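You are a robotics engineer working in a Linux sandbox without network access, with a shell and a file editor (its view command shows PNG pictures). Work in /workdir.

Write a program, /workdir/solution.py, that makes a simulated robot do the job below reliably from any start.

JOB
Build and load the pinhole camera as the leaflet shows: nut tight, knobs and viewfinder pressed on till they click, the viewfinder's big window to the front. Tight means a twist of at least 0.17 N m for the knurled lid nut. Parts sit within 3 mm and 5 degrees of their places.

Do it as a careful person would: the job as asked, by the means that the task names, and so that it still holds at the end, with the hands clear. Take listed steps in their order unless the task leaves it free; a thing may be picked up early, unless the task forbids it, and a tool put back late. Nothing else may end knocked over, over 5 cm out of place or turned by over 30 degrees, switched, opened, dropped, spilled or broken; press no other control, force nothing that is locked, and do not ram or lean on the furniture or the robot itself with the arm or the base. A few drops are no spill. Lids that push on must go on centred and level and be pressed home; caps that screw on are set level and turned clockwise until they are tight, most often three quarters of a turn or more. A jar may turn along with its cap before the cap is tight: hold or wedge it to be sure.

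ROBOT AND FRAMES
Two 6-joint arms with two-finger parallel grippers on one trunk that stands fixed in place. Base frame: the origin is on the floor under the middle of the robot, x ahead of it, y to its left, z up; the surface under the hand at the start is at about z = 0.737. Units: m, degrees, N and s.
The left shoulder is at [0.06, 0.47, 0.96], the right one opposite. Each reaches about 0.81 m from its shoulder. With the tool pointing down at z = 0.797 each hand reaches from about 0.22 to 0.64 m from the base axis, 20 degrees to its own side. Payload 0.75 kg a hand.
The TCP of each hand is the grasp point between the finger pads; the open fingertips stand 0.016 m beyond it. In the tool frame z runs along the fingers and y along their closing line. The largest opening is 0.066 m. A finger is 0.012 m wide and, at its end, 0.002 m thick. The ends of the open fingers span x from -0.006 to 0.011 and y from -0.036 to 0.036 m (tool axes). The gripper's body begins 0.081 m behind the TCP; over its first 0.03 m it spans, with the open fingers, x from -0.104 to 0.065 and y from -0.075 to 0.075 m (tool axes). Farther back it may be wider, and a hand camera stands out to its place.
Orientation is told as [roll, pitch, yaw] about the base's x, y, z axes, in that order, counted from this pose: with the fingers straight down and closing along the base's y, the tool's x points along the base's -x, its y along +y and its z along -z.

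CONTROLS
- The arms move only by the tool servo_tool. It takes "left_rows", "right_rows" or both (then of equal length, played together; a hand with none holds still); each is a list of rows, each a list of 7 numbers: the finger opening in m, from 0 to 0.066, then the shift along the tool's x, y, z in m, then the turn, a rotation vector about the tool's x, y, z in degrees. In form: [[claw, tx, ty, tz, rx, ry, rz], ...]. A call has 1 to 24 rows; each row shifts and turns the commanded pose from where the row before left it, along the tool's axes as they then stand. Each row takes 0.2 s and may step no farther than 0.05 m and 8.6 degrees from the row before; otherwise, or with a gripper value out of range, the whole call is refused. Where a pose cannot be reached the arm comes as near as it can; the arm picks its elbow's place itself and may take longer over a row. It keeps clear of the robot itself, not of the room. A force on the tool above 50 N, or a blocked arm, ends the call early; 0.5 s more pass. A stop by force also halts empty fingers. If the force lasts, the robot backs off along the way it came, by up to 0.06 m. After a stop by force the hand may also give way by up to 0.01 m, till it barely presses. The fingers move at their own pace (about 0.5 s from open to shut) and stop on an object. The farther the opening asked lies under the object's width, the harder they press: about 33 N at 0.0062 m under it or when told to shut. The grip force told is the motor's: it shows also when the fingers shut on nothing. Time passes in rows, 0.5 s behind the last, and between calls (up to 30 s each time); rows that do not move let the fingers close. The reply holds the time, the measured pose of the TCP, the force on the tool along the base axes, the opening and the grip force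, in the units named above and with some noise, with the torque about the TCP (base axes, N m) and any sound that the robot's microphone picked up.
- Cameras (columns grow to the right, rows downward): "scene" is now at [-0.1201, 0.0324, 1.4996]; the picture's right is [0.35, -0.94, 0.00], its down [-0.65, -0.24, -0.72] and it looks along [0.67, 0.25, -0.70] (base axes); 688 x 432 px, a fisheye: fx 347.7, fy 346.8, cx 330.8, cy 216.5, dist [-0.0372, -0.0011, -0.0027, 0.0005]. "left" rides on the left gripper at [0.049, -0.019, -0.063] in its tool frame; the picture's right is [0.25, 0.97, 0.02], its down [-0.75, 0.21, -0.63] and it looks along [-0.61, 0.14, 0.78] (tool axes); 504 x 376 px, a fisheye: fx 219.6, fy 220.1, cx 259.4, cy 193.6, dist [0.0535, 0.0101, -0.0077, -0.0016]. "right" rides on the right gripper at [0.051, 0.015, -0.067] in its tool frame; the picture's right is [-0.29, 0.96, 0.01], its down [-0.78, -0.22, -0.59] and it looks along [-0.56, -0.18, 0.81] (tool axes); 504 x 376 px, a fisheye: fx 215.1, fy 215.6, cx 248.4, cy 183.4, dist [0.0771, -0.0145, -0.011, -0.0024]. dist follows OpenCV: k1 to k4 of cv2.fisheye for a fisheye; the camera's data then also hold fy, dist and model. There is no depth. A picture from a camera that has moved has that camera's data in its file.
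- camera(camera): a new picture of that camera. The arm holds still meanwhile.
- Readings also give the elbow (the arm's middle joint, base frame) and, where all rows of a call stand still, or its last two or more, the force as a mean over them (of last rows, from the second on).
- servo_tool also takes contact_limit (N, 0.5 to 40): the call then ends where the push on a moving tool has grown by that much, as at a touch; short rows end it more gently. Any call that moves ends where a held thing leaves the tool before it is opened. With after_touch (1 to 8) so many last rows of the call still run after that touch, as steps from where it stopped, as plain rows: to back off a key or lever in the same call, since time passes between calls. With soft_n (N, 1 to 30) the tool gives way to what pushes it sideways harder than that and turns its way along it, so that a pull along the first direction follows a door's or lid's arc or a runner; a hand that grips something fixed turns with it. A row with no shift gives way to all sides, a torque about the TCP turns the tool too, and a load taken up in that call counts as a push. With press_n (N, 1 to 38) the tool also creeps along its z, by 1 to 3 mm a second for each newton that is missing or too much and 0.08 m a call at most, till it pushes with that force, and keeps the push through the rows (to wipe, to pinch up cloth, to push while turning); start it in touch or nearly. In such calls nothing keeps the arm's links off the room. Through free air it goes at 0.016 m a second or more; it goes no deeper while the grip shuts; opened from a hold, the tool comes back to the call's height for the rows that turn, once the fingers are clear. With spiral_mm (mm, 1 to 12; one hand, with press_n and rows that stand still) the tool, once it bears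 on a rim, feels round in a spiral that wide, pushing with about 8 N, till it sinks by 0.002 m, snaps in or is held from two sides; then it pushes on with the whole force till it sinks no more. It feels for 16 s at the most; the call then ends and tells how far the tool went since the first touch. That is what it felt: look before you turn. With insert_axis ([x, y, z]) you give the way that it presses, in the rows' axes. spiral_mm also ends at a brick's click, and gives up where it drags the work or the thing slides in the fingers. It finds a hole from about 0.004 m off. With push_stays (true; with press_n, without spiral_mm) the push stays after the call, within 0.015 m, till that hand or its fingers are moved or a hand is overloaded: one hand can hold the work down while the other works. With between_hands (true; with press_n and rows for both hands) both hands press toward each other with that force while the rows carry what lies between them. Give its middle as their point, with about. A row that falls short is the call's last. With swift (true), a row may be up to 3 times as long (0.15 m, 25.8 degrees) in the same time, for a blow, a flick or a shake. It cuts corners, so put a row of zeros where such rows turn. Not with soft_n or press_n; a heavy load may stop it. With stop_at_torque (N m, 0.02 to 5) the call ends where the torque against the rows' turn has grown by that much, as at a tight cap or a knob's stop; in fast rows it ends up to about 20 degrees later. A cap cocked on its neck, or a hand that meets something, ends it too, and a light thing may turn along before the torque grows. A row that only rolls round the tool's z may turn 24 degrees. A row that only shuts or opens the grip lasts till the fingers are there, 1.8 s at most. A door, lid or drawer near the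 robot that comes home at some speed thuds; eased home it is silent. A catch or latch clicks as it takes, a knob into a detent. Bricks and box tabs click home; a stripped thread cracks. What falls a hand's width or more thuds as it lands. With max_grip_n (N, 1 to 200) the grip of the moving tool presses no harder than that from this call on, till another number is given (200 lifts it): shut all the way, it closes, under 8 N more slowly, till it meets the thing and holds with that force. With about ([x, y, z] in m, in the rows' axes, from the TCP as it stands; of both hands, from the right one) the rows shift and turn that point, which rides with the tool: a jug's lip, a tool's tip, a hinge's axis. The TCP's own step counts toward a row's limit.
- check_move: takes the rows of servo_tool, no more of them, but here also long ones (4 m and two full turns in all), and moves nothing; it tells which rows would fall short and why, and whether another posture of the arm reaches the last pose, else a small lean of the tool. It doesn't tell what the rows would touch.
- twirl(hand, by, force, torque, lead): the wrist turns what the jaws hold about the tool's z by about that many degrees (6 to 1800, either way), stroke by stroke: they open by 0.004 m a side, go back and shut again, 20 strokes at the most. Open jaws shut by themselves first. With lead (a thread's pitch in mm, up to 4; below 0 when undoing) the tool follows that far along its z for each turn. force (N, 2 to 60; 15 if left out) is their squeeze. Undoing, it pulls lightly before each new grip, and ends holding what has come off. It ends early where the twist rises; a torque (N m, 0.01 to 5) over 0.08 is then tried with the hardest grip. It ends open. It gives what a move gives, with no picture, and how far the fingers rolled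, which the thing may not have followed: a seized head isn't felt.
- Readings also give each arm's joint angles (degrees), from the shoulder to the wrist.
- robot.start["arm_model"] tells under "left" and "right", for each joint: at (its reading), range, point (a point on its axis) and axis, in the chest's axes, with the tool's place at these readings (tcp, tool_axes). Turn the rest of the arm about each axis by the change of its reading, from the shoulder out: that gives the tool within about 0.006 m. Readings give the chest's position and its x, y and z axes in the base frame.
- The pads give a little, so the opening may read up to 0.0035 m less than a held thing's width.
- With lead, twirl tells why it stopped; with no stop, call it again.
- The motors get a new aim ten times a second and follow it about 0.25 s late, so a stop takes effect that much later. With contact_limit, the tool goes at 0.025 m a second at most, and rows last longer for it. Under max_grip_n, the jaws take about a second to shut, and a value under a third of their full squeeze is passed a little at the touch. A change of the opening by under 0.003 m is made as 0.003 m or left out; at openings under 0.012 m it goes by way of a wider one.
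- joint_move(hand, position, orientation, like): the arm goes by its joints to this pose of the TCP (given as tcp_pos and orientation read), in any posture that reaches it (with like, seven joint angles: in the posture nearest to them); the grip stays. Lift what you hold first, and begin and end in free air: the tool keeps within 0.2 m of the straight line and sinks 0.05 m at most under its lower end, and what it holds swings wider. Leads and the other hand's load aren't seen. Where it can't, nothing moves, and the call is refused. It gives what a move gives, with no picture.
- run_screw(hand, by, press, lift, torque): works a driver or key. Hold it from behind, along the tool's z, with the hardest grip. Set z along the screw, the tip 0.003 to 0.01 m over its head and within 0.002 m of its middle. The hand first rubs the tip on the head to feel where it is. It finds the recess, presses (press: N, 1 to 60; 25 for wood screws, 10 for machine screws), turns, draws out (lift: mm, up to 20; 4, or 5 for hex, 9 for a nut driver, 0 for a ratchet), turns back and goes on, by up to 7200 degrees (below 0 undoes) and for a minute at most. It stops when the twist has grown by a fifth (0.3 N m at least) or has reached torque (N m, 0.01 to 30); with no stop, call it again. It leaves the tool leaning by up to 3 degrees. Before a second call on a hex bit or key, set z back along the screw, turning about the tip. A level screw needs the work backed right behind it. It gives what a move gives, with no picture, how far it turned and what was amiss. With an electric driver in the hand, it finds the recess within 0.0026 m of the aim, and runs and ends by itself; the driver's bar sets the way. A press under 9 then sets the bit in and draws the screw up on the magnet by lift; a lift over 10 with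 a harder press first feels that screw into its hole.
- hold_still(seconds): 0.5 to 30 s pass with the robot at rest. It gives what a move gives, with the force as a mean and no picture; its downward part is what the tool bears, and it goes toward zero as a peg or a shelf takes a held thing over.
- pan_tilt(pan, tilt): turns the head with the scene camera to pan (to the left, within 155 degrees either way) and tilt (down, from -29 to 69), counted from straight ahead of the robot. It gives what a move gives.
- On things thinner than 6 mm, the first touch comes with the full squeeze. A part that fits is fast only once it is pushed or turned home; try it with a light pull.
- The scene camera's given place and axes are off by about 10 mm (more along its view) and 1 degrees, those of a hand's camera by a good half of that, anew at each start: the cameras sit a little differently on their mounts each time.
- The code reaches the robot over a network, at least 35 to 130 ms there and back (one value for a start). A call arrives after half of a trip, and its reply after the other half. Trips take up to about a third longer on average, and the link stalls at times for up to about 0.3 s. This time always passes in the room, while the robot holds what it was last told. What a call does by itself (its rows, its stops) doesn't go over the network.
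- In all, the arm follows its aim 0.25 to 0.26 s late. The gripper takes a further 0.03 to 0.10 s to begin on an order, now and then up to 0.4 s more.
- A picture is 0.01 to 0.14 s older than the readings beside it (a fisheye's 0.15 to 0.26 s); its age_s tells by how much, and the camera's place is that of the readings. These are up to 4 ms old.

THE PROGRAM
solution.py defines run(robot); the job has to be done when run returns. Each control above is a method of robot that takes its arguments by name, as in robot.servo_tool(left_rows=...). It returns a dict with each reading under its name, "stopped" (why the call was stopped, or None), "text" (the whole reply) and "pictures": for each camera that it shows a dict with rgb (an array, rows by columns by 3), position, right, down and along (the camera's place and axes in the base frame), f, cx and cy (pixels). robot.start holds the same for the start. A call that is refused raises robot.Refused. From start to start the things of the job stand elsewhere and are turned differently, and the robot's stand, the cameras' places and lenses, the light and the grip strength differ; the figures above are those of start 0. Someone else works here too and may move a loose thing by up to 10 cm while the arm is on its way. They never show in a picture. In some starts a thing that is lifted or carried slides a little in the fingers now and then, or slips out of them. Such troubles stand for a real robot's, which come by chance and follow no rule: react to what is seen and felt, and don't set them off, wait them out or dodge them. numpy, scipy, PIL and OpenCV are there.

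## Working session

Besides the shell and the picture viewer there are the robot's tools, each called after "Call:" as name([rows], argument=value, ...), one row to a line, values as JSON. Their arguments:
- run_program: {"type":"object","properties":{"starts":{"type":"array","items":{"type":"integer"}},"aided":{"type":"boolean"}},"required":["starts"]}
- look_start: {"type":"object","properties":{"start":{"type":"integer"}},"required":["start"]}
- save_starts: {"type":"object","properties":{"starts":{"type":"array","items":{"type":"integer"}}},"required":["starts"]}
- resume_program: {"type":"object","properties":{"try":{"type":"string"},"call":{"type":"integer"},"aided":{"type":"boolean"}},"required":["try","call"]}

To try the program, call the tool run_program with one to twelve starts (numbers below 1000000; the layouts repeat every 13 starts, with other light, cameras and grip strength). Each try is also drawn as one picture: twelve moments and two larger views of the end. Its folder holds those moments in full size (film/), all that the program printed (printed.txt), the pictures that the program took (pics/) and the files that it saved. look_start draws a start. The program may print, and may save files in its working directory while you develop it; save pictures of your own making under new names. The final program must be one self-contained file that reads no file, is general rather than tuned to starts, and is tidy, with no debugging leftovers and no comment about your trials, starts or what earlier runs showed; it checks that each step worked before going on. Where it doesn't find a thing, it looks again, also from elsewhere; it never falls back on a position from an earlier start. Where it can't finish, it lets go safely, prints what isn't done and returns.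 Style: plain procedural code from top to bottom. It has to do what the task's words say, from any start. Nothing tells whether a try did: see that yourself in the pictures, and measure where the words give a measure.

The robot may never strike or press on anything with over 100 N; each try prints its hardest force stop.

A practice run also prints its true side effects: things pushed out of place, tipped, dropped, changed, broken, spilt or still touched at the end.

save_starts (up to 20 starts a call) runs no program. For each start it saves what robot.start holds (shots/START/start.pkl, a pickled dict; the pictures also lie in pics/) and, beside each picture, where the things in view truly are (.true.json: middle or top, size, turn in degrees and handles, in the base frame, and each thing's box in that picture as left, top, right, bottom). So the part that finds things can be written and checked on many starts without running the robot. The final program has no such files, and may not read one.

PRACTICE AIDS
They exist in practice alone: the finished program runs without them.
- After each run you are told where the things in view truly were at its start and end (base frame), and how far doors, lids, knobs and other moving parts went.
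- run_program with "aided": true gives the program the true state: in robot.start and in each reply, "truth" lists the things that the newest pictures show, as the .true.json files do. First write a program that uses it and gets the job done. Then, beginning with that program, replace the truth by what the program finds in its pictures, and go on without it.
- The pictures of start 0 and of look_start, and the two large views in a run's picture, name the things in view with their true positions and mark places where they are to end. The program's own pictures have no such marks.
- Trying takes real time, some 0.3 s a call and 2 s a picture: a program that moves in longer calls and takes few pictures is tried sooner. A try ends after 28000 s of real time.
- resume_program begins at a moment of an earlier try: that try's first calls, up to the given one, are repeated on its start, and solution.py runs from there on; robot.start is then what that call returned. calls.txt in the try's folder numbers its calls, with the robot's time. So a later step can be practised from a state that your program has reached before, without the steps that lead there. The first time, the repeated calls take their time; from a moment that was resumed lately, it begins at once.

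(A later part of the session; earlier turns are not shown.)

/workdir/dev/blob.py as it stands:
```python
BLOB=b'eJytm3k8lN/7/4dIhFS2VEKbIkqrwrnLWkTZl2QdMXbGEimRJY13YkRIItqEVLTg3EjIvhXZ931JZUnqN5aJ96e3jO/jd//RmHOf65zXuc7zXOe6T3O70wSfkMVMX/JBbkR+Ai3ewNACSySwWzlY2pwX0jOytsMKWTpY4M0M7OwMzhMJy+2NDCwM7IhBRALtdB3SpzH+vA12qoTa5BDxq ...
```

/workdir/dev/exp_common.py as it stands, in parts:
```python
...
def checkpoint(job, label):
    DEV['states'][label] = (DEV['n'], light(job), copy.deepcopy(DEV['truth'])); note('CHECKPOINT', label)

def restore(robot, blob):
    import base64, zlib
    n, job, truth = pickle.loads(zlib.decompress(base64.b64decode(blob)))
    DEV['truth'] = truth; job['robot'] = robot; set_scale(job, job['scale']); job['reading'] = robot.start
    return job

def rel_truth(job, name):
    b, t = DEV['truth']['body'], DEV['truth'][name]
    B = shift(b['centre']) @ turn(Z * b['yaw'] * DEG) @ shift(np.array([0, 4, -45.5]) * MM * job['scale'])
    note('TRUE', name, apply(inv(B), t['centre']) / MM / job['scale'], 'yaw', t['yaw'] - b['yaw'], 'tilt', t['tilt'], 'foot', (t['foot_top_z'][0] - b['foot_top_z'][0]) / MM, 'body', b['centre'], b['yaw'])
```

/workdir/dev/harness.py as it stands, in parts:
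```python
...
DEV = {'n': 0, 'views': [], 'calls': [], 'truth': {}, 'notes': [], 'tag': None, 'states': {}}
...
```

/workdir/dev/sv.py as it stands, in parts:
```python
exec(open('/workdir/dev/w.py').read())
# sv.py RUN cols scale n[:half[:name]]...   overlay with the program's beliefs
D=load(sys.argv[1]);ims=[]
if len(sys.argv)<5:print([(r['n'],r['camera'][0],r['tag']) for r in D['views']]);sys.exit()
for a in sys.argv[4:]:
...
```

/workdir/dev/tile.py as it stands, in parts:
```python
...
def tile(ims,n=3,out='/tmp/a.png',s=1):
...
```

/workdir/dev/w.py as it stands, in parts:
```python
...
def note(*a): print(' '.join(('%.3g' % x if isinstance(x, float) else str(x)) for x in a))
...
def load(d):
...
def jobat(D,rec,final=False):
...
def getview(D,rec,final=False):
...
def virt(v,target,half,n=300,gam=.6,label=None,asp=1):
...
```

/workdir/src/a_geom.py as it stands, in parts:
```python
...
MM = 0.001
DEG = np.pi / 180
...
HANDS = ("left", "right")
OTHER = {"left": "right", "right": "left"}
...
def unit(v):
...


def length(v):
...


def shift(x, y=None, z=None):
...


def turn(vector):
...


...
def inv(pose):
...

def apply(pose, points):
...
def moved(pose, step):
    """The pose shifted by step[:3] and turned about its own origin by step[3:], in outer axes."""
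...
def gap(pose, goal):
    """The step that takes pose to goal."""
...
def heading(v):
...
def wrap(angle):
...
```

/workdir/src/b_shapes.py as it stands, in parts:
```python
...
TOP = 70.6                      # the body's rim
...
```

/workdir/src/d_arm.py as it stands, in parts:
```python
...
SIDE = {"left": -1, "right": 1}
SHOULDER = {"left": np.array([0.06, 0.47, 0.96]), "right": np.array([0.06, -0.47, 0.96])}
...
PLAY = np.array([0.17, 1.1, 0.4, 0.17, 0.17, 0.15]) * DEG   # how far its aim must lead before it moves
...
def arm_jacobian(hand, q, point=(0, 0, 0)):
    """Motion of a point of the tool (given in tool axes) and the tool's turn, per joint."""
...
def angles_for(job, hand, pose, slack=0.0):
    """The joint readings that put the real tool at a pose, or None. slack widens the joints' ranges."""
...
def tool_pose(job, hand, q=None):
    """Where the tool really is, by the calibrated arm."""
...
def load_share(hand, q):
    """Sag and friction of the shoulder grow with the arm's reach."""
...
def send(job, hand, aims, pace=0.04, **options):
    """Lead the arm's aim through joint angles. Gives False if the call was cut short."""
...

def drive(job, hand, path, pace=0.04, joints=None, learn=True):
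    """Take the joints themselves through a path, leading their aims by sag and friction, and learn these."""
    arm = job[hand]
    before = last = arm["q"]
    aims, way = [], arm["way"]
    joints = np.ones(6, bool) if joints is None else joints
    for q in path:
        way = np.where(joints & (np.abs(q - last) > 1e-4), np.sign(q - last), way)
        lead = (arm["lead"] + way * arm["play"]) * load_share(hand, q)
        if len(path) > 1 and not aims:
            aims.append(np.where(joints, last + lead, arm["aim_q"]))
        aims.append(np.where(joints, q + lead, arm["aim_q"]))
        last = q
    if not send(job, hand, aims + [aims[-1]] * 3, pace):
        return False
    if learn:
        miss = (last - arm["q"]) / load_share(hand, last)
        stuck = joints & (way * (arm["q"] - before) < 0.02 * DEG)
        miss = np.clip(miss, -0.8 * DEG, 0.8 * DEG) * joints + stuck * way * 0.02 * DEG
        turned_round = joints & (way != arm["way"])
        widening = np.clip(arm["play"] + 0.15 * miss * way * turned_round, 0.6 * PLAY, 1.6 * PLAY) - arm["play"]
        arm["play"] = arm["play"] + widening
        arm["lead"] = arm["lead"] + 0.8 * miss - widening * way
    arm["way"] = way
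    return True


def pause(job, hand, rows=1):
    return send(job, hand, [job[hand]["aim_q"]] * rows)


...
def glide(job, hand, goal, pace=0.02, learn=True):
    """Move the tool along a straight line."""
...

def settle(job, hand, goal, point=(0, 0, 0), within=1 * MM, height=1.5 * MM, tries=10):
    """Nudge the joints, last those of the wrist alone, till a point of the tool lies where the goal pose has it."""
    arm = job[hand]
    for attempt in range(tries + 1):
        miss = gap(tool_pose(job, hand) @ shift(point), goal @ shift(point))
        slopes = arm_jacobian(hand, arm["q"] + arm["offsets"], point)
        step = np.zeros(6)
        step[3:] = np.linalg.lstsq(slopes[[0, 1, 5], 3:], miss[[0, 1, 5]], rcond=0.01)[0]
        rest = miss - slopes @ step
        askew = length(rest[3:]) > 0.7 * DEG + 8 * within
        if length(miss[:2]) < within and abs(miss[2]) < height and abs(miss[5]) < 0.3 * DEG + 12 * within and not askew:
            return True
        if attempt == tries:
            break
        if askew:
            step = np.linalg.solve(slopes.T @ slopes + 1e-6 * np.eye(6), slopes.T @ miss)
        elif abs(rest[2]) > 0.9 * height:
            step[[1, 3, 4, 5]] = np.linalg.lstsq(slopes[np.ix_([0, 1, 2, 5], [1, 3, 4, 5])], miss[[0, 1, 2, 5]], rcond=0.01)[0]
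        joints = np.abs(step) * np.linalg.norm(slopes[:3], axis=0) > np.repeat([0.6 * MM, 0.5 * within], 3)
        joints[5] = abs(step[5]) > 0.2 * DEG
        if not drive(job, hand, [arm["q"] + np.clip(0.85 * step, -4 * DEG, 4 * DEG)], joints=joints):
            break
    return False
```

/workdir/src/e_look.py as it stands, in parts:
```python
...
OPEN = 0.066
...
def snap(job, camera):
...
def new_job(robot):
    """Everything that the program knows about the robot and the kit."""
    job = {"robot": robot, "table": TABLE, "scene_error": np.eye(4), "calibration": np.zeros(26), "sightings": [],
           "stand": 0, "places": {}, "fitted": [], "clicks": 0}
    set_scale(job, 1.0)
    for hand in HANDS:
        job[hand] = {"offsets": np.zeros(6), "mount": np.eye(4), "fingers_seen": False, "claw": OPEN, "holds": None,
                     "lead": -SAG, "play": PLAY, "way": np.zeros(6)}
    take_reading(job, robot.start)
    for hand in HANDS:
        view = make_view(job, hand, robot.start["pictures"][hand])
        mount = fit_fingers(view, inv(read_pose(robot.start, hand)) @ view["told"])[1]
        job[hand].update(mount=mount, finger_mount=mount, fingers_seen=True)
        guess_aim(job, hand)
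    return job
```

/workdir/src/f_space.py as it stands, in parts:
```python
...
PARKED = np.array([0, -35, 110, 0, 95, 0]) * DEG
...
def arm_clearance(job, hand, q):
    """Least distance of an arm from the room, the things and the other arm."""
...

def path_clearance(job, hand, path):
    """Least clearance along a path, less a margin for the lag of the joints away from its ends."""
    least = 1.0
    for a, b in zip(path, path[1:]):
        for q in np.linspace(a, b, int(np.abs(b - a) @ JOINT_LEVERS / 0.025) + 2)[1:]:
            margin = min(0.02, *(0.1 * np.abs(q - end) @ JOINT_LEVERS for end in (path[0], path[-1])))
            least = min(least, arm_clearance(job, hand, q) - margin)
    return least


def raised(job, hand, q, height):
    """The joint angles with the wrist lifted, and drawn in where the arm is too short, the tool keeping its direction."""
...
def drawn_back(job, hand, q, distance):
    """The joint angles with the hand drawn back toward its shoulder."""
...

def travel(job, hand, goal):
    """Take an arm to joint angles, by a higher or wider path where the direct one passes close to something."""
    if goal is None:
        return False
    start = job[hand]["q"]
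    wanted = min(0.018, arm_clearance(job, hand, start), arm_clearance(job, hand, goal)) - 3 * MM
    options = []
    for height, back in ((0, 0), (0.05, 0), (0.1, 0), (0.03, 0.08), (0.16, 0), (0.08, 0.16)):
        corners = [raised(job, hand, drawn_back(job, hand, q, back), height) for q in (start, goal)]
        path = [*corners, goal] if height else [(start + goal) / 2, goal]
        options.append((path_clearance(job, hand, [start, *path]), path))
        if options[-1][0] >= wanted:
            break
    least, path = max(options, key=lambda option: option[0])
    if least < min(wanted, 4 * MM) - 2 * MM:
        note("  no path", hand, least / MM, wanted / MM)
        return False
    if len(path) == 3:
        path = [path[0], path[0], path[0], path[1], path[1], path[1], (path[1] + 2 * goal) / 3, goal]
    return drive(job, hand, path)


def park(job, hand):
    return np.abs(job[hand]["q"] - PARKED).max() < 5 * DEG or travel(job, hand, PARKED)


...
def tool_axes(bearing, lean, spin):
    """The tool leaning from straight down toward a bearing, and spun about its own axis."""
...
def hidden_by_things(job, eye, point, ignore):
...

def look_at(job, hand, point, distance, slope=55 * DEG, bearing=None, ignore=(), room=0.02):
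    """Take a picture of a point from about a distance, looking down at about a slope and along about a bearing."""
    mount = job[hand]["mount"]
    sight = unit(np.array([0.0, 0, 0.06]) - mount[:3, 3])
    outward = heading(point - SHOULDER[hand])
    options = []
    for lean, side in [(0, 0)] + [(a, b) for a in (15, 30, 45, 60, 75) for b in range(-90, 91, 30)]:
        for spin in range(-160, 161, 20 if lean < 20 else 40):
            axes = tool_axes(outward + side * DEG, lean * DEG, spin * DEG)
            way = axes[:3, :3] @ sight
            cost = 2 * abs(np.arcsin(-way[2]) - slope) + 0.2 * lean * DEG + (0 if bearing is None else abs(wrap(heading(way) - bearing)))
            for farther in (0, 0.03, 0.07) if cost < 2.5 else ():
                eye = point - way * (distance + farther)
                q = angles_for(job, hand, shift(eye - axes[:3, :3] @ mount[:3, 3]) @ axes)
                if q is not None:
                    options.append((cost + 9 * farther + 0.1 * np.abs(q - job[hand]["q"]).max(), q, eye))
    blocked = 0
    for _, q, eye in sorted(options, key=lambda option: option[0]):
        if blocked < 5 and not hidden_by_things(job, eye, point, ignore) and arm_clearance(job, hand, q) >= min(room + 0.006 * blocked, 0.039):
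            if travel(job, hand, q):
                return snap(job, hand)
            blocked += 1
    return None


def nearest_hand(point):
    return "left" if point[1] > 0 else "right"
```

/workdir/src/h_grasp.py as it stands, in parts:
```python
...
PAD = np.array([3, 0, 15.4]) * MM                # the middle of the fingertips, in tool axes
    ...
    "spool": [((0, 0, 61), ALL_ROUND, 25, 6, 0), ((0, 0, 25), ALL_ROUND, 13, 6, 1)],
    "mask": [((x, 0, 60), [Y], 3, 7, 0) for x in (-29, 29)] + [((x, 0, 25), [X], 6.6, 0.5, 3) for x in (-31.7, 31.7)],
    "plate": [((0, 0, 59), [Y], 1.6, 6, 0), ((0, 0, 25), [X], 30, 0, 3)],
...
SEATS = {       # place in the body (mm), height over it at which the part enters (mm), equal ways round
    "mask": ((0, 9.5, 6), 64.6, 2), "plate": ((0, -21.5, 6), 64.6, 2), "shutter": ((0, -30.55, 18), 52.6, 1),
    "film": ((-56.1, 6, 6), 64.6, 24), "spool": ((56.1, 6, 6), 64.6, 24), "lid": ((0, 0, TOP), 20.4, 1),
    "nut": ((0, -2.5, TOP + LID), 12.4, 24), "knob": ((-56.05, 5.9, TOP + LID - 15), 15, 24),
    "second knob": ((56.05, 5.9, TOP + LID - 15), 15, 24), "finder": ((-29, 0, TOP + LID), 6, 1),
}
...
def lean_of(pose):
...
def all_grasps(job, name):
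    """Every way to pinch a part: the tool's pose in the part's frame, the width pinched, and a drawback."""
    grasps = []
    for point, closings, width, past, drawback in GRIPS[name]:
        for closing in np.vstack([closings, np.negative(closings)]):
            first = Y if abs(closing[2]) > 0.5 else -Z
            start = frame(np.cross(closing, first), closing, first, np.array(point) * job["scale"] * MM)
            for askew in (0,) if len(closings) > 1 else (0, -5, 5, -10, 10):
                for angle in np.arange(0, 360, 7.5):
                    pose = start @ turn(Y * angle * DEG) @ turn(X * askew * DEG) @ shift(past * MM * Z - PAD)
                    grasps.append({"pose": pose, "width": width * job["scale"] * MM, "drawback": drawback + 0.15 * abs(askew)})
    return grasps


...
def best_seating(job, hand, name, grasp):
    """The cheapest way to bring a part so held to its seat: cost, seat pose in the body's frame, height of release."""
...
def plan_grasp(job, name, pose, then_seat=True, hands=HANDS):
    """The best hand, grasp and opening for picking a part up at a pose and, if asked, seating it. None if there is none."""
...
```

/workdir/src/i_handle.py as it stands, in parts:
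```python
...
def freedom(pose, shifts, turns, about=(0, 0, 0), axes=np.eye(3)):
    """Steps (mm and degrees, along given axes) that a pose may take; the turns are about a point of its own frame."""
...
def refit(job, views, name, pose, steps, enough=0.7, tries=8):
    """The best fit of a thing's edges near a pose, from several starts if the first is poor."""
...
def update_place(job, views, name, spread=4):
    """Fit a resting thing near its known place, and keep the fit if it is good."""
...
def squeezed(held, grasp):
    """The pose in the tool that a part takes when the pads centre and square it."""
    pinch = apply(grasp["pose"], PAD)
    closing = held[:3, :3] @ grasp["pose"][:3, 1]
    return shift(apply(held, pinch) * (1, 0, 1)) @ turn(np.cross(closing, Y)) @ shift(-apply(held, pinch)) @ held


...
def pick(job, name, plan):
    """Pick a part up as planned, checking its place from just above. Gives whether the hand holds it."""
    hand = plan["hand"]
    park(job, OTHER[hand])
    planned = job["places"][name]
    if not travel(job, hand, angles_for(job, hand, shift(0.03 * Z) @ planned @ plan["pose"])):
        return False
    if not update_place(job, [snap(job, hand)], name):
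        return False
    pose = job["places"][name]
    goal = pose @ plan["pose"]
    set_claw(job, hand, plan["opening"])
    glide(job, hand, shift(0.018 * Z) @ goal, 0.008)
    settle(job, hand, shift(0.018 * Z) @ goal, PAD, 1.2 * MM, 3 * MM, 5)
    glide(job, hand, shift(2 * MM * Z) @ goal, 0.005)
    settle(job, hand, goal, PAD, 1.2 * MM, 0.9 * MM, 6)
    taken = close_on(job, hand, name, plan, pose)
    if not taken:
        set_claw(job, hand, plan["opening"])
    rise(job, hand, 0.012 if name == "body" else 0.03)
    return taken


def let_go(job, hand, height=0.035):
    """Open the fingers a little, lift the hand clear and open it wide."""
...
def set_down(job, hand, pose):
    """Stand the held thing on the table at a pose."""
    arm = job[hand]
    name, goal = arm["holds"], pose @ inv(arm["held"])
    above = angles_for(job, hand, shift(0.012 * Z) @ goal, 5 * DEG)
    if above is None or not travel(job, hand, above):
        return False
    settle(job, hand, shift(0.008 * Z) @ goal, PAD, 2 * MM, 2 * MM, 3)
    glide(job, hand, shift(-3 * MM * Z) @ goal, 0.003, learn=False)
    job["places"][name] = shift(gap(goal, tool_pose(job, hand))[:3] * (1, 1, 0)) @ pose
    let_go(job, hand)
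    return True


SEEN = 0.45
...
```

View /tmp/a.png

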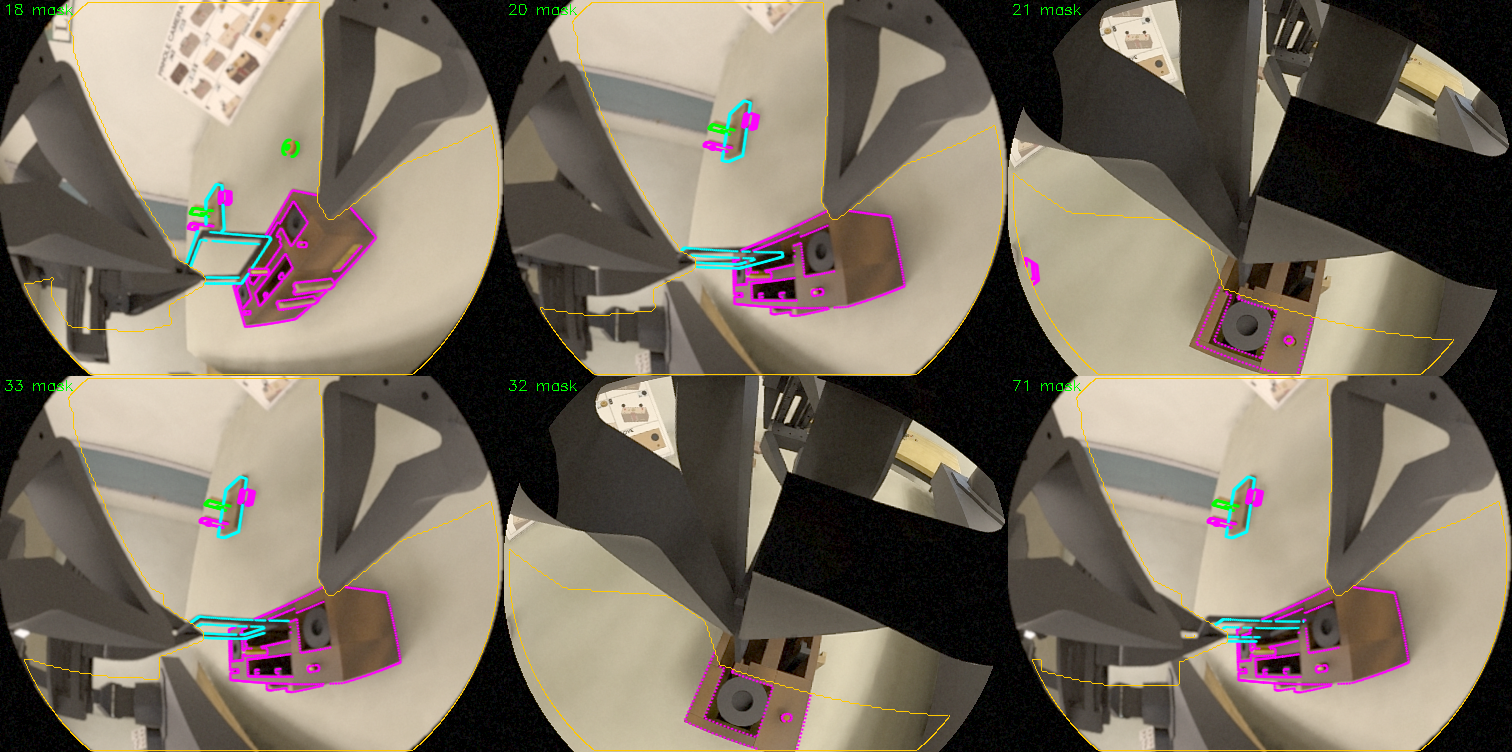

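```bash
cd /workdir
python3 - <<'E'
s=open('src/d_arm.py').read()
a=s.index('def drive('); b=s.index('def pause(')
s=s[:a]+'''def drive(job, hand, path, pace=0.04, joints=np.ones(6, bool), learn=True):
    """Take some joints through a path, leading their aims by sag and friction, and learn these. The others keep their aims."""
    arm = job[hand]
    before = last = arm["q"]
    aims, way = [], arm["way"] * ~joints
    for q in path:
        moving = joints & (np.abs(q - last) > 0.03 * DEG)
        way, last = np.where(moving, np.sign(q - last), way), np.where(moving, q, last)
        lead = (arm["lead"] + way * arm["play"]) * load_share(hand, q)
        if len(path) > 1 and not aims:
            aims.append(np.where(joints, before + lead, arm["aim_q"]))
        aims.append(np.where(joints, q + lead, arm["aim_q"]))
    if not send(job, hand, aims + [aims[-1]] * 3, pace):
        return False
    if learn:
        driven = joints & (way != 0)
        stuck = way * (arm["q"] - before) < 0.02 * DEG
        miss = (np.clip((last - arm["q"]) / load_share(hand, last), -0.8 * DEG, 0.8 * DEG) + stuck * way * 0.02 * DEG) * driven
        widening = np.clip(arm["play"] + 0.15 * miss * way * (way != arm["way"]), 0.6 * PLAY, 1.6 * PLAY) - arm["play"]
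        arm["play"] = arm["play"] + widening
        arm["lead"] = arm["lead"] + 0.8 * miss - widening * way
    arm["way"] = way
    return True


'''+s[b:]
a=s.index('def settle(')
s=s[:a]+'''def landing(job, hand, goal, point):
    """For a point of the tool: its height over its goal, its miss if the shoulder alone lowered it, and its motion per joint."""
    miss = gap(tool_pose(job, hand) @ shift(point), goal @ shift(point))
    slopes = arm_jacobian(hand, job[hand]["q"] + job[hand]["offsets"], point)
    return -miss[2], miss - slopes[:, 1] * miss[2] / slopes[2, 1], slopes


def wrist_step(slopes, miss):
    """The step of the wrist's joints and the shoulder that makes up a miss in place and heading."""
    step = np.zeros(6)
    step[[1, 3, 4, 5]] = np.linalg.lstsq(slopes[np.ix_([0, 1, 2, 5], [1, 3, 4, 5])], miss[[0, 1, 2, 5]], rcond=0.01)[0]
    return step


def settle(job, hand, goal, point, within, over=0.0, leeway=1.5 * MM, tries=10):
    """Nudge the joints, last those of the wrist alone, till a point of the tool hangs at a height over where goal has it."""
    for attempt in range(tries + 1):
        height, miss, slopes = landing(job, hand, goal, point)
        step = wrist_step(slopes, miss)
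        askew = length((miss - slopes @ step)[3:]) > 0.7 * DEG + 8 * within
        level = abs(height - over) < leeway
        if length(miss[:2]) < within and abs(miss[5]) < 0.1 * DEG + 10 * within and level and not askew:
            return True
        if askew:
            step = np.linalg.solve(slopes.T @ slopes + 1e-6 * np.eye(6), slopes.T @ miss)
        step[1] = (step[1] + (over - height) / slopes[2, 1]) * (askew or not level)
        least = np.append(np.array([0.6 * MM] * 3 + [0.5 * within] * 2) / np.linalg.norm(slopes[:3, :5], axis=0), 0.2 * DEG)
        step = np.clip(0.85 * step, -4 * DEG, 4 * DEG) * (np.abs(step) > least)
        if attempt == tries or not drive(job, hand, [job[hand]["q"] + step], joints=step != 0):
            break
    return False


def sink(job, hand, depth, learn=False):
    """Lower the tool with the shoulder alone. Where something stops it, it bears on that with half a newton per mm left."""
    arm = job[hand]
    step = np.eye(6)[1] * -depth / arm_jacobian(hand, arm["q"] + arm["offsets"])[2, 1]
    return drive(job, hand, [arm["q"] + step], 0.004, learn=learn)
'''
open('src/d_arm.py','w').write(s)

s=open('src/i_handle.py').read()
s=s.replace('''"""The pose in the tool that a part takes when the pads centre and square it."""''','''"""The pose in the tool that a part takes when the fingertips centre it and square its heading."""''')
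s=s.replace('turn(np.cross(closing, Y))','turn(np.cross(closing, Y) * Z)')
s=s.replace('settle(job, hand, shift(0.018 * Z) @ goal, PAD, 1.2 * MM, 3 * MM, 5)','settle(job, hand, shift(0.018 * Z) @ goal, PAD, 1.2 * MM, 0, 3 * MM, 5)')
s=s.replace('settle(job, hand, goal, PAD, 1.2 * MM, 0.9 * MM, 6)','settle(job, hand, goal, PAD, 1.2 * MM, 0, 1.1 * MM, 6)')
s=s.replace('settle(job, hand, shift(0.008 * Z) @ goal, PAD, 2 * MM, 2 * MM, 3)','settle(job, hand, shift(0.008 * Z) @ goal, PAD, 2 * MM, 0, 2 * MM, 3)')
open('src/i_handle.py','w').write(s)
s=open('src/h_grasp.py').read()
s=s.replace('''[((x, 0, 60), [Y], 3, 7, 0) for x in (-29, 29)]''','''[((x, 0, 61), [Y], 3, 4.5, 0.03 * abs(x)) for x in (-28, -14, 0, 14, 28)]''')
s=s.replace('drawback + 0.15 * abs(askew)','drawback + 0.01 * askew ** 2')
open('src/h_grasp.py','w').write(s)
E
cat > src/j_seat.py <<'E'
# ---------------------------------------------------------------- guiding a held part into its seat

def body_in(job, view):
    """The body's pose as one view shows it, or None."""
    body = job["places"]["body"]
    found = refit(job, [view], "body", body, freedom(body, (3, 3, 2), (0.5, 0.5, 2), TOP * MM * Z))
    return found["pose"] if found["share"] > SEEN and found["count"] > 150 else None


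def sight(job, hand, point):
    """Measure how the held part lies against the body, in two pictures that the other hand takes from different sides."""
    arm, other = job[hand], OTHER[hand]
    outward = heading(point - SHOULDER[other])
    now = heading(point - apply(tool_pose(job, other), job[other]["mount"][:3, 3]))
    bearings = sorted((outward + SIDE[other] * side * DEG for side in (-45, 35)), key=lambda bearing: abs(wrap(bearing - now)))
    views = [snap(job, hand)] if arm["width"] > 0.012 else []
    views += [look_at(job, other, point, 0.14, 30 * DEG, bearing, ("body",), 0.012) for bearing in bearings]
    bodies = [view and body_in(job, view) for view in views]
    if sum(body is not None for body in bodies) < 2:
        note("  sight: too few views")
        return False
    before = job["places"]["body"]
    job["places"]["body"] = [body for body in bodies if body is not None][-1]
    views = [{**view, "pose": job["places"]["body"] @ inv(body) @ view["pose"]} for view, body in zip(views, bodies) if body is not None]
    tool = tool_pose(job, hand)
    steps = freedom(tool @ arm["held"], (2, 2, 2), (2.5, 3, 1), apply(inv(arm["held"]), PAD), tool[:3, :3])
    found = refit(job, views, arm["holds"], tool @ arm["held"], steps, 0.65, 16)
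    note("  sight", len(views), found["share"], gap(arm["held"], inv(tool) @ found["pose"]) / UNITS, "body", (gap(before, job["places"]["body"]) / UNITS)[[0, 1, 5]])
    if found["share"] > SEEN:
        arm["held"] = inv(tool) @ found["pose"]
    return found["share"] > SEEN


def tool_for(job, hand, seat, height):
    """The tool pose that holds the part at a height over its seat."""
    return job["places"]["body"] @ shift(height * Z) @ seat @ inv(job[hand]["held"])


def feel_in(job, hand, goal, point, spread):
    """Set the held part lightly on the mouth of its seat and rub it about till it drops in. Gives whether it did."""
    wrist = np.arange(6) > 2
    for _ in range(3):
        settle(job, hand, moved(goal, job["dice"].normal(size=6) * spread * (0.5, 0.5, 0, 0, 0, 5)), point, 0.5 * MM, 6 * MM, 3 * MM, 12)
        note("   hover", landing(job, hand, goal, point)[0] / MM, landing(job, hand, goal, point)[1] / UNITS)
        sink(job, hand, landing(job, hand, goal, point)[0] + 4.5 * MM)
        for _ in range(10):
            height, miss, slopes = landing(job, hand, goal, point)
            note("   rub", height / MM, (miss / UNITS)[[0, 1, 5]], job[hand]["torques"][1])
            if height < -2.2 * MM:
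                return True
            step = wrist_step(slopes, miss + job["dice"].normal(size=6) * spread * (1, 1, 0, 0, 0, 10))
            drive(job, hand, [job[hand]["q"] + step + np.sign(step) * job["dice"].uniform(0, 0.3 * DEG, 6)], joints=wrist, learn=False)
        sink(job, hand, landing(job, hand, goal, point)[0] - 6 * MM)
    return False


UNITS = np.repeat([MM, DEG], 3)
E
sed -i 's/"fitted": \[\], "clicks": 0}/"fitted": [], "clicks": 0, "dice": np.random.default_rng(0)}/' src/e_look.py
cat > dev/exp_m2.py <<'E'
def insert(job, hand, repeat=1):
    arm = job[hand]; name = arm['holds']
    cost, seat, drop = best_seating(job, hand, name, {'pose': inv(arm['held']), 'width': arm['held_width']})
    entry = SEATS[name][1] * job['scale'] * MM
    at = lambda h: tool_for(job, hand, seat, h)
    where = lambda: gap(seat, inv(job['places']['body']) @ tool_pose(job, hand) @ arm['held']) / UNITS
    note('seat', name, cost, drop, travel(job, hand, angles_for(job, hand, at(entry + .014), 5 * DEG)))
    P = apply(job['places']['body'] @ seat, (0, 0, entry + .008))
    for rep in range(repeat):
        for k in range(4):
            settle(job, hand, at(entry), arm['held'][:3, 3], 3 * MM, 11 * MM, 4 * MM)
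            sight(job, hand, P)
            settle(job, hand, at(entry), arm['held'][:3, 3], 2 * MM, 10 * MM, 4 * MM)
            if feel_in(job, hand, at(entry), arm['held'][:3, 3], (.3 + .25 * k) * MM): break
        else: return False
        sight(job, hand, P); note(' IN', where() - (0, 0, entry / MM, 0, 0, 0)); rel_truth(job, name)
        if rep < repeat - 1: sink(job, hand, -.015)
    for z in np.linspace(entry - .005, drop, int((entry - drop) / .012) + 2)[1:]:
        glide(job, hand, at(z), .003, learn=False); note(' in', z / MM, where(), arm['torques'][1])
        if where()[2] * MM > z + .008: break
    let_go(job, hand); job['fitted'].append(name); DEV['tag'] = 'after ' + name
    v = snap(job, hand); update_place(job, [v], 'body'); rel_truth(job, name); park(job, OTHER[hand])
    return True

def main(robot):
    job = restore(robot, BLOB); job['dice'] = np.random.default_rng(0)
    for name in ('mask', 'plate'):
        checkpoint(job, name); DEV['tag'] = name
        plan = plan_grasp(job, name, job['places'][name])
        note('plan', name, plan['hand'], plan['cost'], plan['pose'][:3, 3] / MM, plan['pose'][:3, 2])
        if not pick(job, name, plan): continue
        if not insert(job, plan['hand'], 3): break
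    checkpoint(job, 'end')
E
python3 build.py dev/exp_common.py dev/blob.py dev/exp_m2.py
```

```text
1373 lines
```

Call:
resume_program(try="runs/014_start1", call=147, aided=true)

```text
start 1: the program ran to its end; ended at 622 s after 169 calls; force stops 0; side effects: none; picture: runs/017_start1/film.png
truly, at the start (base frame, m): pinhole camera body middle [0.374, 0.069, 0.785], turned -111.0 degrees; film roll middle [0.61, 0.034, 0.771], turned -104.0 degrees; empty spool middle [0.424, -0.004, 0.771], turned 93.0 degrees; frame mask middle [0.632, 0.28, 0.776], turned 83.0 degrees; pinhole plate middle [0.586, 0.286, 0.776], turned -97.0 degrees; shutter slide middle [0.542, 0.292, 0.778], turned -98.0 degrees; camera lid middle [0.652, -0.403, 0.747], turned -11.0 degrees; winding knob middle [0.577, -0.236, 0.758], turned 46.0 degrees; winding knob middle [0.569, -0.28, 0.758], turned 76.0 degrees; viewfinder middle [0.578, 0.203, 0.75], turned -105.0 degrees; slide holder middle [0.588, 0.286, 0.748], turned -97.0 degrees; knob holder middle [0.573, -0.258, 0.749], turned -100.0 degrees
truly, at the end (base frame, m): pinhole camera body middle [0.326, 0.001, 0.785], turned -75.0 degrees; film roll middle [0.321, 0.056, 0.777], turned -18.0 degrees; empty spool middle [0.35, -0.051, 0.777], turned 89.0 degrees; frame mask middle [0.339, 0.004, 0.778], turned 105.0 degrees; pinhole plate middle [0.31, -0.004, 0.778], turned -75.0 degrees; shutter slide middle [0.544, 0.291, 0.778], turned -97.0 degrees; camera lid middle [0.652, -0.403, 0.747], turned -11.0 degrees; knurled lid nut middle [0.498, -0.026, 0.746], turned 40.0 degrees; winding knob middle [0.577, -0.236, 0.758], turned 46.0 degrees; winding knob middle [0.569, -0.28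, 0.758], turned 76.0 degrees; viewfinder middle [0.578, 0.203, 0.75], turned -105.0 degrees; knob holder middle [0.573, -0.258, 0.749], turned -100.0 degrees; slide holder middle [0.591, 0.285, 0.748], turned -97.0 degrees
```

```bash
cd /workdir && ./n 017_1 | cut -c1-130 | head -120
```

```text
0 CHECKPOINT mask
0 plan mask left 1.57 [-3. 0.9 71.7] [0. -0.0 -1.]
4 place mask 0.908 263 [0.87 -0.7 -6.0] [0.0 0.5 -0.9]
16 closed mask 1.9 2.99 [0.2 -2.2 0.1]
18 seat mask 0.785 0.027 True
21 no path right 1.43 10.1
26 sight 2 0.739 [-1.74 7.9 -0.1 -5.5 0.0 0.1] body [1.6 -1.5 0.2]
32 hover 4.39 [0.1 0.0 0. -0.3 0.4 0.1]
33 rub -0.925 [-1.33 2.4 0.1] -4.73
34 rub -0.949 [-0.99 1.2 -0.1] -3.94
35 rub -4.52 [-1.0 -1.5 0.2] -2.3
37 no path right -13.6 9.41
39 sight 2 0.681 [-0.98 -0.9 -0.4 0.9 -0.9 0.0] body [-0.5 -0.1 -0.2]
39 IN [-1.46 0.1 -4.0 0.0 0.5 -0.0]
39 TRUE mask [-0.26 9.6 100.6] yaw 180 tilt 0 foot 69 body [0.326, 0.002, 0.785] -74
45 sight 2 0.659 [0.07 0.8 -0.1 -0.8 0.2 -0.2] body [0.7 -0.0 0.3]
58 hover 3.81 [1.3 0.6 0. -0.0 0.1 -0.0]
59 rub 0.789 [1.62 -0.2 -0.0] -3.68
60 rub -2.31 [-1.3 -1.2 -0.4] -1.61
62 no path right -13.5 9.75
64 sight 2 0.727 [0.09 -1.7 0.2 1.1 -0.0 0.2] body [-0.8 -0.4 -0.3]
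64 IN [-1.55 0.3 -2.3 -0.1 0.8 0.5]
64 TRUE mask [-0.26 9.6 101.6] yaw 181 tilt 1 foot 70 body [0.327, 0.002, 0.785] -74
70 sight 2 0.745 [1.08 1.7 -1.1 -1.8 1.6 -0.4] body [0.5 0.2 0.3]
72 hover 7.77 [0.1 -0.3 0. -0.4 0.1 -0.0]
73 rub -0.119 [0.37 0.2 -0.0] -4.5
74 rub -0.195 [-0.35 -0.1 0.2] -3.85
75 rub -0.258 [-0.96 -0.5 -0.1] -2.63
76 rub -0.262 [1.29 -0.6 0.1] -2.81
77 rub -0.264 [-1.21 -0.4 0.2] -2.49
78 rub -3.37 [1.5 -2.4 0.2] -2.15
80 no path right -12.9 11.2
82 sight 2 0.708 [-2.97 0.3 1.6 0.3 -4.0 0.4] body [-0.6 -0.2 -0.4]
82 IN [-0.78 -0.5 -5.2 -0.1 -2.3 -0.1]
82 TRUE mask [-1.5 8.95 99.6] yaw 180 tilt 2 foot 66 body [0.327, 0.002, 0.785] -74
83 in 51.3 [0.7 1.89 53.4 0.0 -0.1 0.0] -2.7
84 in 43.2 [0.63 1.7 45.6 0.1 -0.0 0.0] -3
85 in 35.1 [-0.34 0.7 35.7 -0.0 0.3 0.0] -2.44
86 in 27 [0.69 0.6 28.2 -0.1 0.3 0.0] -2.46
90 place body 0.936 531 [-0.43 1.1 -0.3] [0.3 -0.3 0.0]
90 TRUE mask [-0.26 9.6 38.4] yaw 180 tilt 0 foot 7 body [0.327, 0.001, 0.785] -74
92 CHECKPOINT plate
92 plan plate left 0.62 [3. 0. 68.2] [0. 0. -1.]
94 place plate 0.904 162 [5.52 -2.6 -9.6] [-0.0 2.4 -0.0]
103 closed plate 0.8 1.6 [0.21 0.7 -1.5]
105 seat plate 0.577 0.022 True
106 no path right -6.94 10
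109 no path right -20.7 9.11
111 sight 2 0.561 [0.13 2.5 -2.5 -0.4 -0.2 -0.1] body [1.8 -1.4 0.0]
119 hover 3.3 [-0.27 -0.2 0. -0.5 0.3 -0.0]
120 rub 1.06 [0.4 -0.8 -0.0] -2.3
121 rub -2.42 [-0.1 -1.0 0.6] -1.62
123 no path right -15.8 10.4
123 no path right -18.7 10.4
125 sight 2 0.599 [1.71 0.0 -0.7 -0.5 3.4 -0.4] body [0.1 -0.2 -0.0]
125 IN [-3.57 0.4 -1.5 0.8 4.3 -0.1]
125 TRUE plate [-0.84 -21.4 103.6] yaw -1 tilt 1 foot 72 body [0.327, 0.001, 0.785] -74
131 no path right -17 8.31
133 sight 2 0.753 [-2.47 -0.5 0.8 0.3 -3.3 0.7] body [-0.3 -0.0 0.0]
136 hover 6.81 [0.4 0.2 0. 0.1 -0.1 0.0]
137 rub -2.22 [-0.2 0.9 0.1] -2.19
139 no path right -15.8 10.6
139 no path right -17.8 10.6
141 sight 2 0.644 [2.82 0.3 -0.6 -0.4 4.1 -0.7] body [0.1 -0.0 -0.0]
141 IN [-2.66 0.2 -1.7 0.2 4.0 0.5]
141 TRUE plate [0.12 -21.7 103.6] yaw 0 tilt 1 foot 72 body [0.327, 0.001, 0.785] -74
146 no path right -15.8 9.01
148 sight 2 0.782 [-3.07 -0.1 0.3 0.4 -4.9 0.6] body [0.1 0.1 0.]
154 hover 3.33 [0.0 -0.3 0. 0.2 0.1 0.1]
155 rub -5.83 [-0.1 1.2 0.1] -2.68
157 no path right -15.6 10.7
157 no path right -15.7 10.7
159 sight 2 0.573 [3.58 0.3 0.0 -0.6 5.2 -0.8] body [-0.3 0.0 -0.0]
159 IN [-3.97 0.2 -6.4 0.4 5.1 0.6]
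159 TRUE plate [0.12 -21.7 99.6] yaw 0 tilt 1 foot 67 body [0.327, 0.001, 0.785] -74
160 in 50.1 [-1.82 0.3 46.5 -0.1 0.3 -0.0] 3.73
161 in 40.7 [-0.96 0.5 43.9 0.0 0.1 0.1] -5.09
162 in 31.4 [0.81 -0.4 33.0 -0.0 -0.1 -0.2] -4.73
163 in 22 [0.16 -0.8 20.2 -0.1 0.0 0.0] -2.31
167 place body 0.924 533 [-2.47 1.3 0.4] [0.1 -0.0 -0.6]
167 TRUE plate [0.69 -20.7 38.4] yaw 0 tilt 0 foot 7 body [0.326, 0.001, 0.785] -75
169 CHECKPOINT end
169 cpu 20
```

```bash
cd /workdir && cat > n <<'E'
#!/usr/bin/env python3
import sys,glob,re
d=sorted(glob.glob('/workdir/runs/'+sys.argv[1].replace('_','_start')))[-1]
def f(m):
    return '['+' '.join(('%.1f'%float(x)).replace('-0.0','0').replace('.0','') if re.match(r'^-?[\d.]+(e-?\d+)?$',x) else x for x in m.group(1).replace(',',' ').split())+']'
print(re.sub(r'\[([^\[\]]*)\]',f,open(d+'/notes.txt').read()),end='');print(open(d+'/printed.txt').read(),end='')
E
python3 - <<'E'
exec(open('/workdir/dev/w.py').read())
for r,ns in(('016_1',(18,32)),('017_1',(23,37,107,123))):
    D=load(r)
    for n in ns:
        rec=[v for v in D['views'] if v['n']>=n][0];h=rec['job']['left']['held']
        print(r,rec['n'],'part y in tool',h[:3,1].round(3),'pad in part',apply(inv(h),PAD)/MM)
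print([(r['n'],r['camera'][0]) for r in D['views']])
E
python3 dev/sv.py 017_1 4 .75 107 110 122 124
```

```text
016_1 18 part y in tool [ 0.   -1.   -0.09] pad in part [31.58 -0.66 44.27]
016_1 32 part y in tool [ 0.   -1.    0.01] pad in part [31.31  0.43 43.84]
017_1 24 part y in tool [-0.   -0.99 -0.1 ] pad in part [-0.07 -0.37 56.55]
017_1 37 part y in tool [ 0. -1. -0.] pad in part [ 1.72  2.08 56.09]
017_1 109 part y in tool [ 0.  1. -0.] pad in part [ 0.08 -0.   51.34]
017_1 123 part y in tool [ 0.    1.   -0.01] pad in part [ 0.38 -2.24 48.87]
[(4, 'l'), (24, 'r'), (26, 'r'), (37, 'r'), (39, 'r'), (43, 'r'), (45, 'r'), (62, 'r'), (64, 'r'), (68, 'r'), (70, 'r'), (80, 'r'), (82, 'r'), (90, 'l'), (94, 'l'), (109, 'r'), (111, 'r'), (123, 'r'), (125, 'r'), (131, 'r'), (133, 'r'), (139, 'r'), (141, 'r'), (146, 'r'), (148, 'r'), (157, 'r'), (159, 'r'), (167, 'l')]
```

View /tmp/a.png

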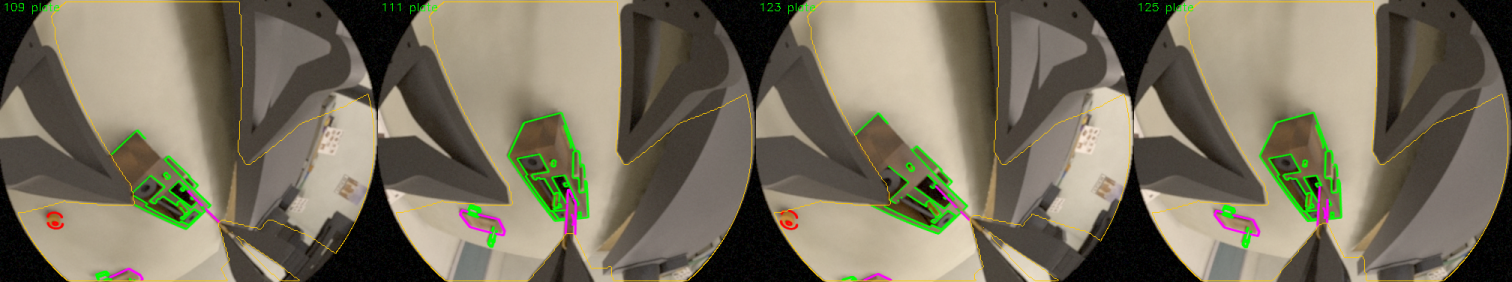

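```bash
cd /workdir && python3 - <<'E'
s=open('src/i_handle.py').read()
s=s.replace('"""The pose in the tool that a part takes when the fingertips centre it and square its heading."""','"""The pose in the tool that a part takes when the pads centre and square it."""')
s=s.replace('turn(np.cross(closing, Y) * Z)','turn(np.cross(closing, Y))').replace('held[:3, :3] @ grasp["pose"][:3, 1]','held[:3, :3] @ grasp["closing"]')
s=s.replace('pinch = apply(grasp["pose"], PAD)\n','pinch = apply(held, grasp["pinch"])\n').replace('shift(apply(held, pinch) * (1, 0, 1))','shift(pinch * (1, 0, 1))').replace('shift(-apply(held, pinch))','shift(-pinch)')
open('src/i_handle.py','w').write(s)
s=open('src/h_grasp.py').read()
s=s.replace('''grasps.append({"pose": pose, "width": width * job["scale"] * MM, "drawback": drawback + 0.01 * askew ** 2})''','''grasps.append({"pose": pose, "pinch": start[:3, 3], "closing": closing, "width": width * job["scale"] * MM,
                                   "drawback": drawback + 0.12 * abs(askew)})''')
open('src/h_grasp.py','w').write(s)
s=open('src/f_space.py').read()
a=s.index('def travel('); b=s.index('def park(')
s=s[:a]+'''def backed_off(job, hand, q, distance):
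    """The joint angles with the hand moved away from the other hand."""
    pose = tool_pose(job, hand, q)
    away = unit((apply(pose, -0.1 * Z) - apply(tool_pose(job, OTHER[hand]), -0.1 * Z)) * (1, 1, 0))
    back = angles_for(job, hand, shift(distance * away) @ pose, 3 * DEG)
    return back if back is not None and np.abs(back - q).max() < 80 * DEG else drawn_back(job, hand, q, distance)


def route(job, hand, goal):
    """A path to joint angles, higher or wider where the direct one passes close to something. None if all are blocked."""
    start = job[hand]["q"]
    wanted = min(0.018, arm_clearance(job, hand, start), arm_clearance(job, hand, goal)) - 3 * MM
    options = []
    for height, back, retreat in DETOURS:
        first, second = (raised(job, hand, retreat(job, hand, q, back), height) for q in (start, goal))
        path = [first] * 3 + [second] * 3 + [(second + 2 * goal) / 3, goal] if height or back else [(start + goal) / 2, goal]
        options.append((path_clearance(job, hand, [start, *path], min(wanted, 4 * MM) - 2 * MM), path))
        if options[-1][0] >= wanted:
            break
    least, path = max(options, key=lambda option: option[0])
    return path if least > -np.inf else None


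DETOURS = [(0, 0, drawn_back), (0.05, 0, drawn_back), (0.1, 0, drawn_back), (0.01, 0.06, backed_off), (0.03, 0.08, drawn_back),
           (0.16, 0, drawn_back), (0.04, 0.13, backed_off), (0.08, 0.16, drawn_back), (0.1, 0.22, backed_off)]


def travel(job, hand, goal):
    path = None if goal is None else route(job, hand, goal)
    note("  no path", hand, goal is None) if path is None else 0
    return path is not None and drive(job, hand, path)


'''+s[b:]
s=s.replace('''def path_clearance(job, hand, path):
    """Least clearance along a path, less a margin for the lag of the joints away from its ends."""''','''def path_clearance(job, hand, path, needed):
    """Least clearance along a path, less a margin for the lag of the joints away from its ends (-inf if under the needed)."""''')
s=s.replace('''            least = min(least, arm_clearance(job, hand, q) - margin)
''','''            least = min(least, arm_clearance(job, hand, q) - margin)
            if least < needed:
                return -np.inf
''')
a=s.index('def look_at('); b=s.index('def nearest_hand(')
s=s[:a]+'''def look_poses(job, hand, point, distance, slope, bearing, ignore, room):
    """Free postures, best first, that show a point from about a distance, looking down at about a slope and along a bearing."""
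    mount = job[hand]["mount"]
    sight = unit(np.array([0.0, 0, 0.06]) - mount[:3, 3])
    outward = heading(point - SHOULDER[hand])
    options = []
    for lean, side in [(0, 0)] + [(a, b) for a in (15, 30, 45, 60, 75) for b in range(-90, 91, 30 if a < 40 else 15)]:
        for spin in range(-160, 161, 20 if lean < 20 else 40):
            axes = tool_axes(outward + side * DEG, lean * DEG, spin * DEG)
            way = axes[:3, :3] @ sight
            cost = 2 * abs(np.arcsin(-way[2]) - slope) + 0.2 * lean * DEG
            cost += 0 if bearing is None else 2.5 * np.cos(slope) * abs(wrap(heading(way) - bearing))
            for farther in (0, 0.03, 0.07) if cost < 2.5 else ():
                eye = point - way * (distance + farther)
                q = angles_for(job, hand, shift(eye - axes[:3, :3] @ mount[:3, 3]) @ axes)
                if q is not None:
                    options.append((cost + 9 * farther + 0.1 * np.abs(q - job[hand]["q"]).max(), q, eye))
    for _, q, eye in sorted(options, key=lambda option: option[0]):
        if not hidden_by_things(job, eye, point, ignore) and arm_clearance(job, hand, q) >= room:
            yield q


def look_at(job, hand, point, distance, slope=55 * DEG, bearing=None, ignore=(), room=0.02):
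    """Take a picture of a point with a hand's camera. None if the hand gets nowhere near."""
    for _, q in zip(range(8), look_poses(job, hand, point, distance, slope, bearing, ignore, room)):
        if travel(job, hand, q):
            return snap(job, hand)
    return None


'''+s[b:]
open('src/f_space.py','w').write(s)
E
cat > /tmp/t.py <<'E'
exec(open('/workdir/dev/w.py').read())
D=load('017_1');job=jobat(D,D['views'][0]);B=job['places']['body']
for hand in HANDS:
  o=OTHER[hand]
  for name in('film','spool','mask','plate','lid','knob','finder'):
    gs=[g for g in all_grasps(job,name) if lean_of(g['pose'])<25*DEG and g['drawback']<.6];gs=gs[::max(1,len(gs)//30)]
    (c,seat,drop),g=min(((best_seating(job,hand,name,g),g) for g in gs),key=lambda a:a[0][0]+a[1]['drawback'])
    if seat is None: print(hand,name,'none');continue
    job[hand].update(holds=name,held=inv(g['pose']),width=g['width']);job[o].update(holds=None,width=OPEN,q=PARKED)
    e=SEATS[name][1]*MM;job[hand]['q']=angles_for(job,hand,tool_for(job,hand,seat,e+.01),.1);P=apply(B@seat,(0,0,e+.008));out=heading(P-SHOULDER[o]);txt=''
    t=time.time()
    for side in(-10,70,-10):
        for k,q in zip(range(8),look_poses(job,o,P,.15,35*DEG,out+SIDE[o]*side*DEG,('body',),.016)):
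            r=route(job,o,q)
            if r: break
        w=P-apply(tool_pose(job,o,q),job[o]['mount'][:3,3]);job[o]['q']=q
        txt+=' | k%d n%s b%d s%d d%d'%(k,r and len(r),SIDE[o]*wrap(heading(w)-out)/DEG,np.arcsin(-unit(w)[2])/DEG,length(w)/MM)
    print(hand,name,'%.1f'%c,txt,route(job,o,PARKED) is not None,'%.1fs'%(time.time()-t))
E
python3 /tmp/t.py
```

```text
left film 0.4  | k0 n8 b-19 s27 d219 | k0 n8 b71 s30 d180 | k0 n8 b-19 s27 d219 True 1.6s
left spool 0.6  | k1 n8 b-19 s27 d220 | k7 nNone b59 s27 d180 | k3 n8 b14 s27 d180 True 4.1s
left mask 0.7  | k0 n8 b14 s27 d180 | k0 n8 b71 s33 d179 | k0 n8 b14 s27 d180 True 3.0s
left plate 0.6  | k0 n8 b26 s33 d180 | k0 n8 b71 s33 d180 | k0 n8 b26 s33 d180 True 2.8s
left lid 0.0  | k0 n8 b26 s33 d149 | k0 n8 b71 s30 d150 | k0 n8 b26 s33 d149 True 1.7s
left knob 0.0  | k0 n8 b-19 s26 d219 | k0 n8 b71 s30 d179 | k0 n8 b-19 s26 d219 True 1.9s
left finder 0.1  | k0 n8 b-10 s21 d219 | k7 nNone b56 s30 d180 | k1 n8 b-19 s26 d219 True 2.5s
right film 0.6  | k0 n8 b-7 s29 d220 | k7 nNone b62 s26 d179 | k4 n2 b12 s16 d150 True 2.6s
right spool 0.3  | k0 n8 b-7 s29 d219 | k3 n8 b56 s27 d179 | k0 n8 b-7 s29 d219 True 2.2s
right mask 0.7  | k0 n8 b-4 s30 d220 | k7 n8 b56 s27 d180 | k0 n8 b-4 s30 d220 True 2.2s
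right plate 0.6  | k0 n8 b-4 s30 d220 | k7 nNone b75 s20 d179 | k1 n8 b12 s16 d180 True 3.3s
right lid 0.0  | k0 n2 b-7 s29 d219 | k1 n8 b71 s27 d150 | k0 n8 b-7 s29 d219 True 1.1s
right knob 0.1  | k0 n8 b-1 s34 d219 | k5 n8 b69 s29 d220 | k0 n8 b-1 s34 d219 True 1.6s
right finder 0.1  | k0 n2 b-7 s29 d219 | k0 n8 b71 s27 d179 | k0 n8 b-7 s29 d219 True 0.8s
```

```bash
cd /workdir && ls runs/017_start1/film | head -20; python3 - <<'E'
exec(open('/workdir/dev/w.py').read())
D=load('017_1');ims=[]
for n in (24,26,111):
    job,v=getview(D,n);T=tool_pose(job,'left');c=apply(T,(-.01,0,-.08))
    im=virt(v,c,.16,420,.4);ims.append(im.copy())
    p=v['pose'][:3,3];a=unit(c-p);r=unit(np.cross(a,Z));d=np.cross(a,r)
    for x,y,z in [(x,y,-.081) for x in(-.104,.065) for y in(-.075,.075)]+[(0,0,-.081),(0,0,-.2)]:
        w=apply(T,(x,y,z))-p;w=w/(w@a)*length(c-p);u=(int((w@r/.16+1)*210),int((w@d/.16+1)*210))
        cv2.circle(ims[-1],u,4,(0,0,255) if x<0 else (0,255,0) if x>0 else (255,0,0),-1)
tile(ims,3)
E
```

```text
00_293s.png
01_310s.png
02_348s.png
03_367s.png
04_387s.png
05_407s.png
06_456s.png
07_480s.png
08_509s.png
09_538s.png
10_600s.png
11_622s.png
```

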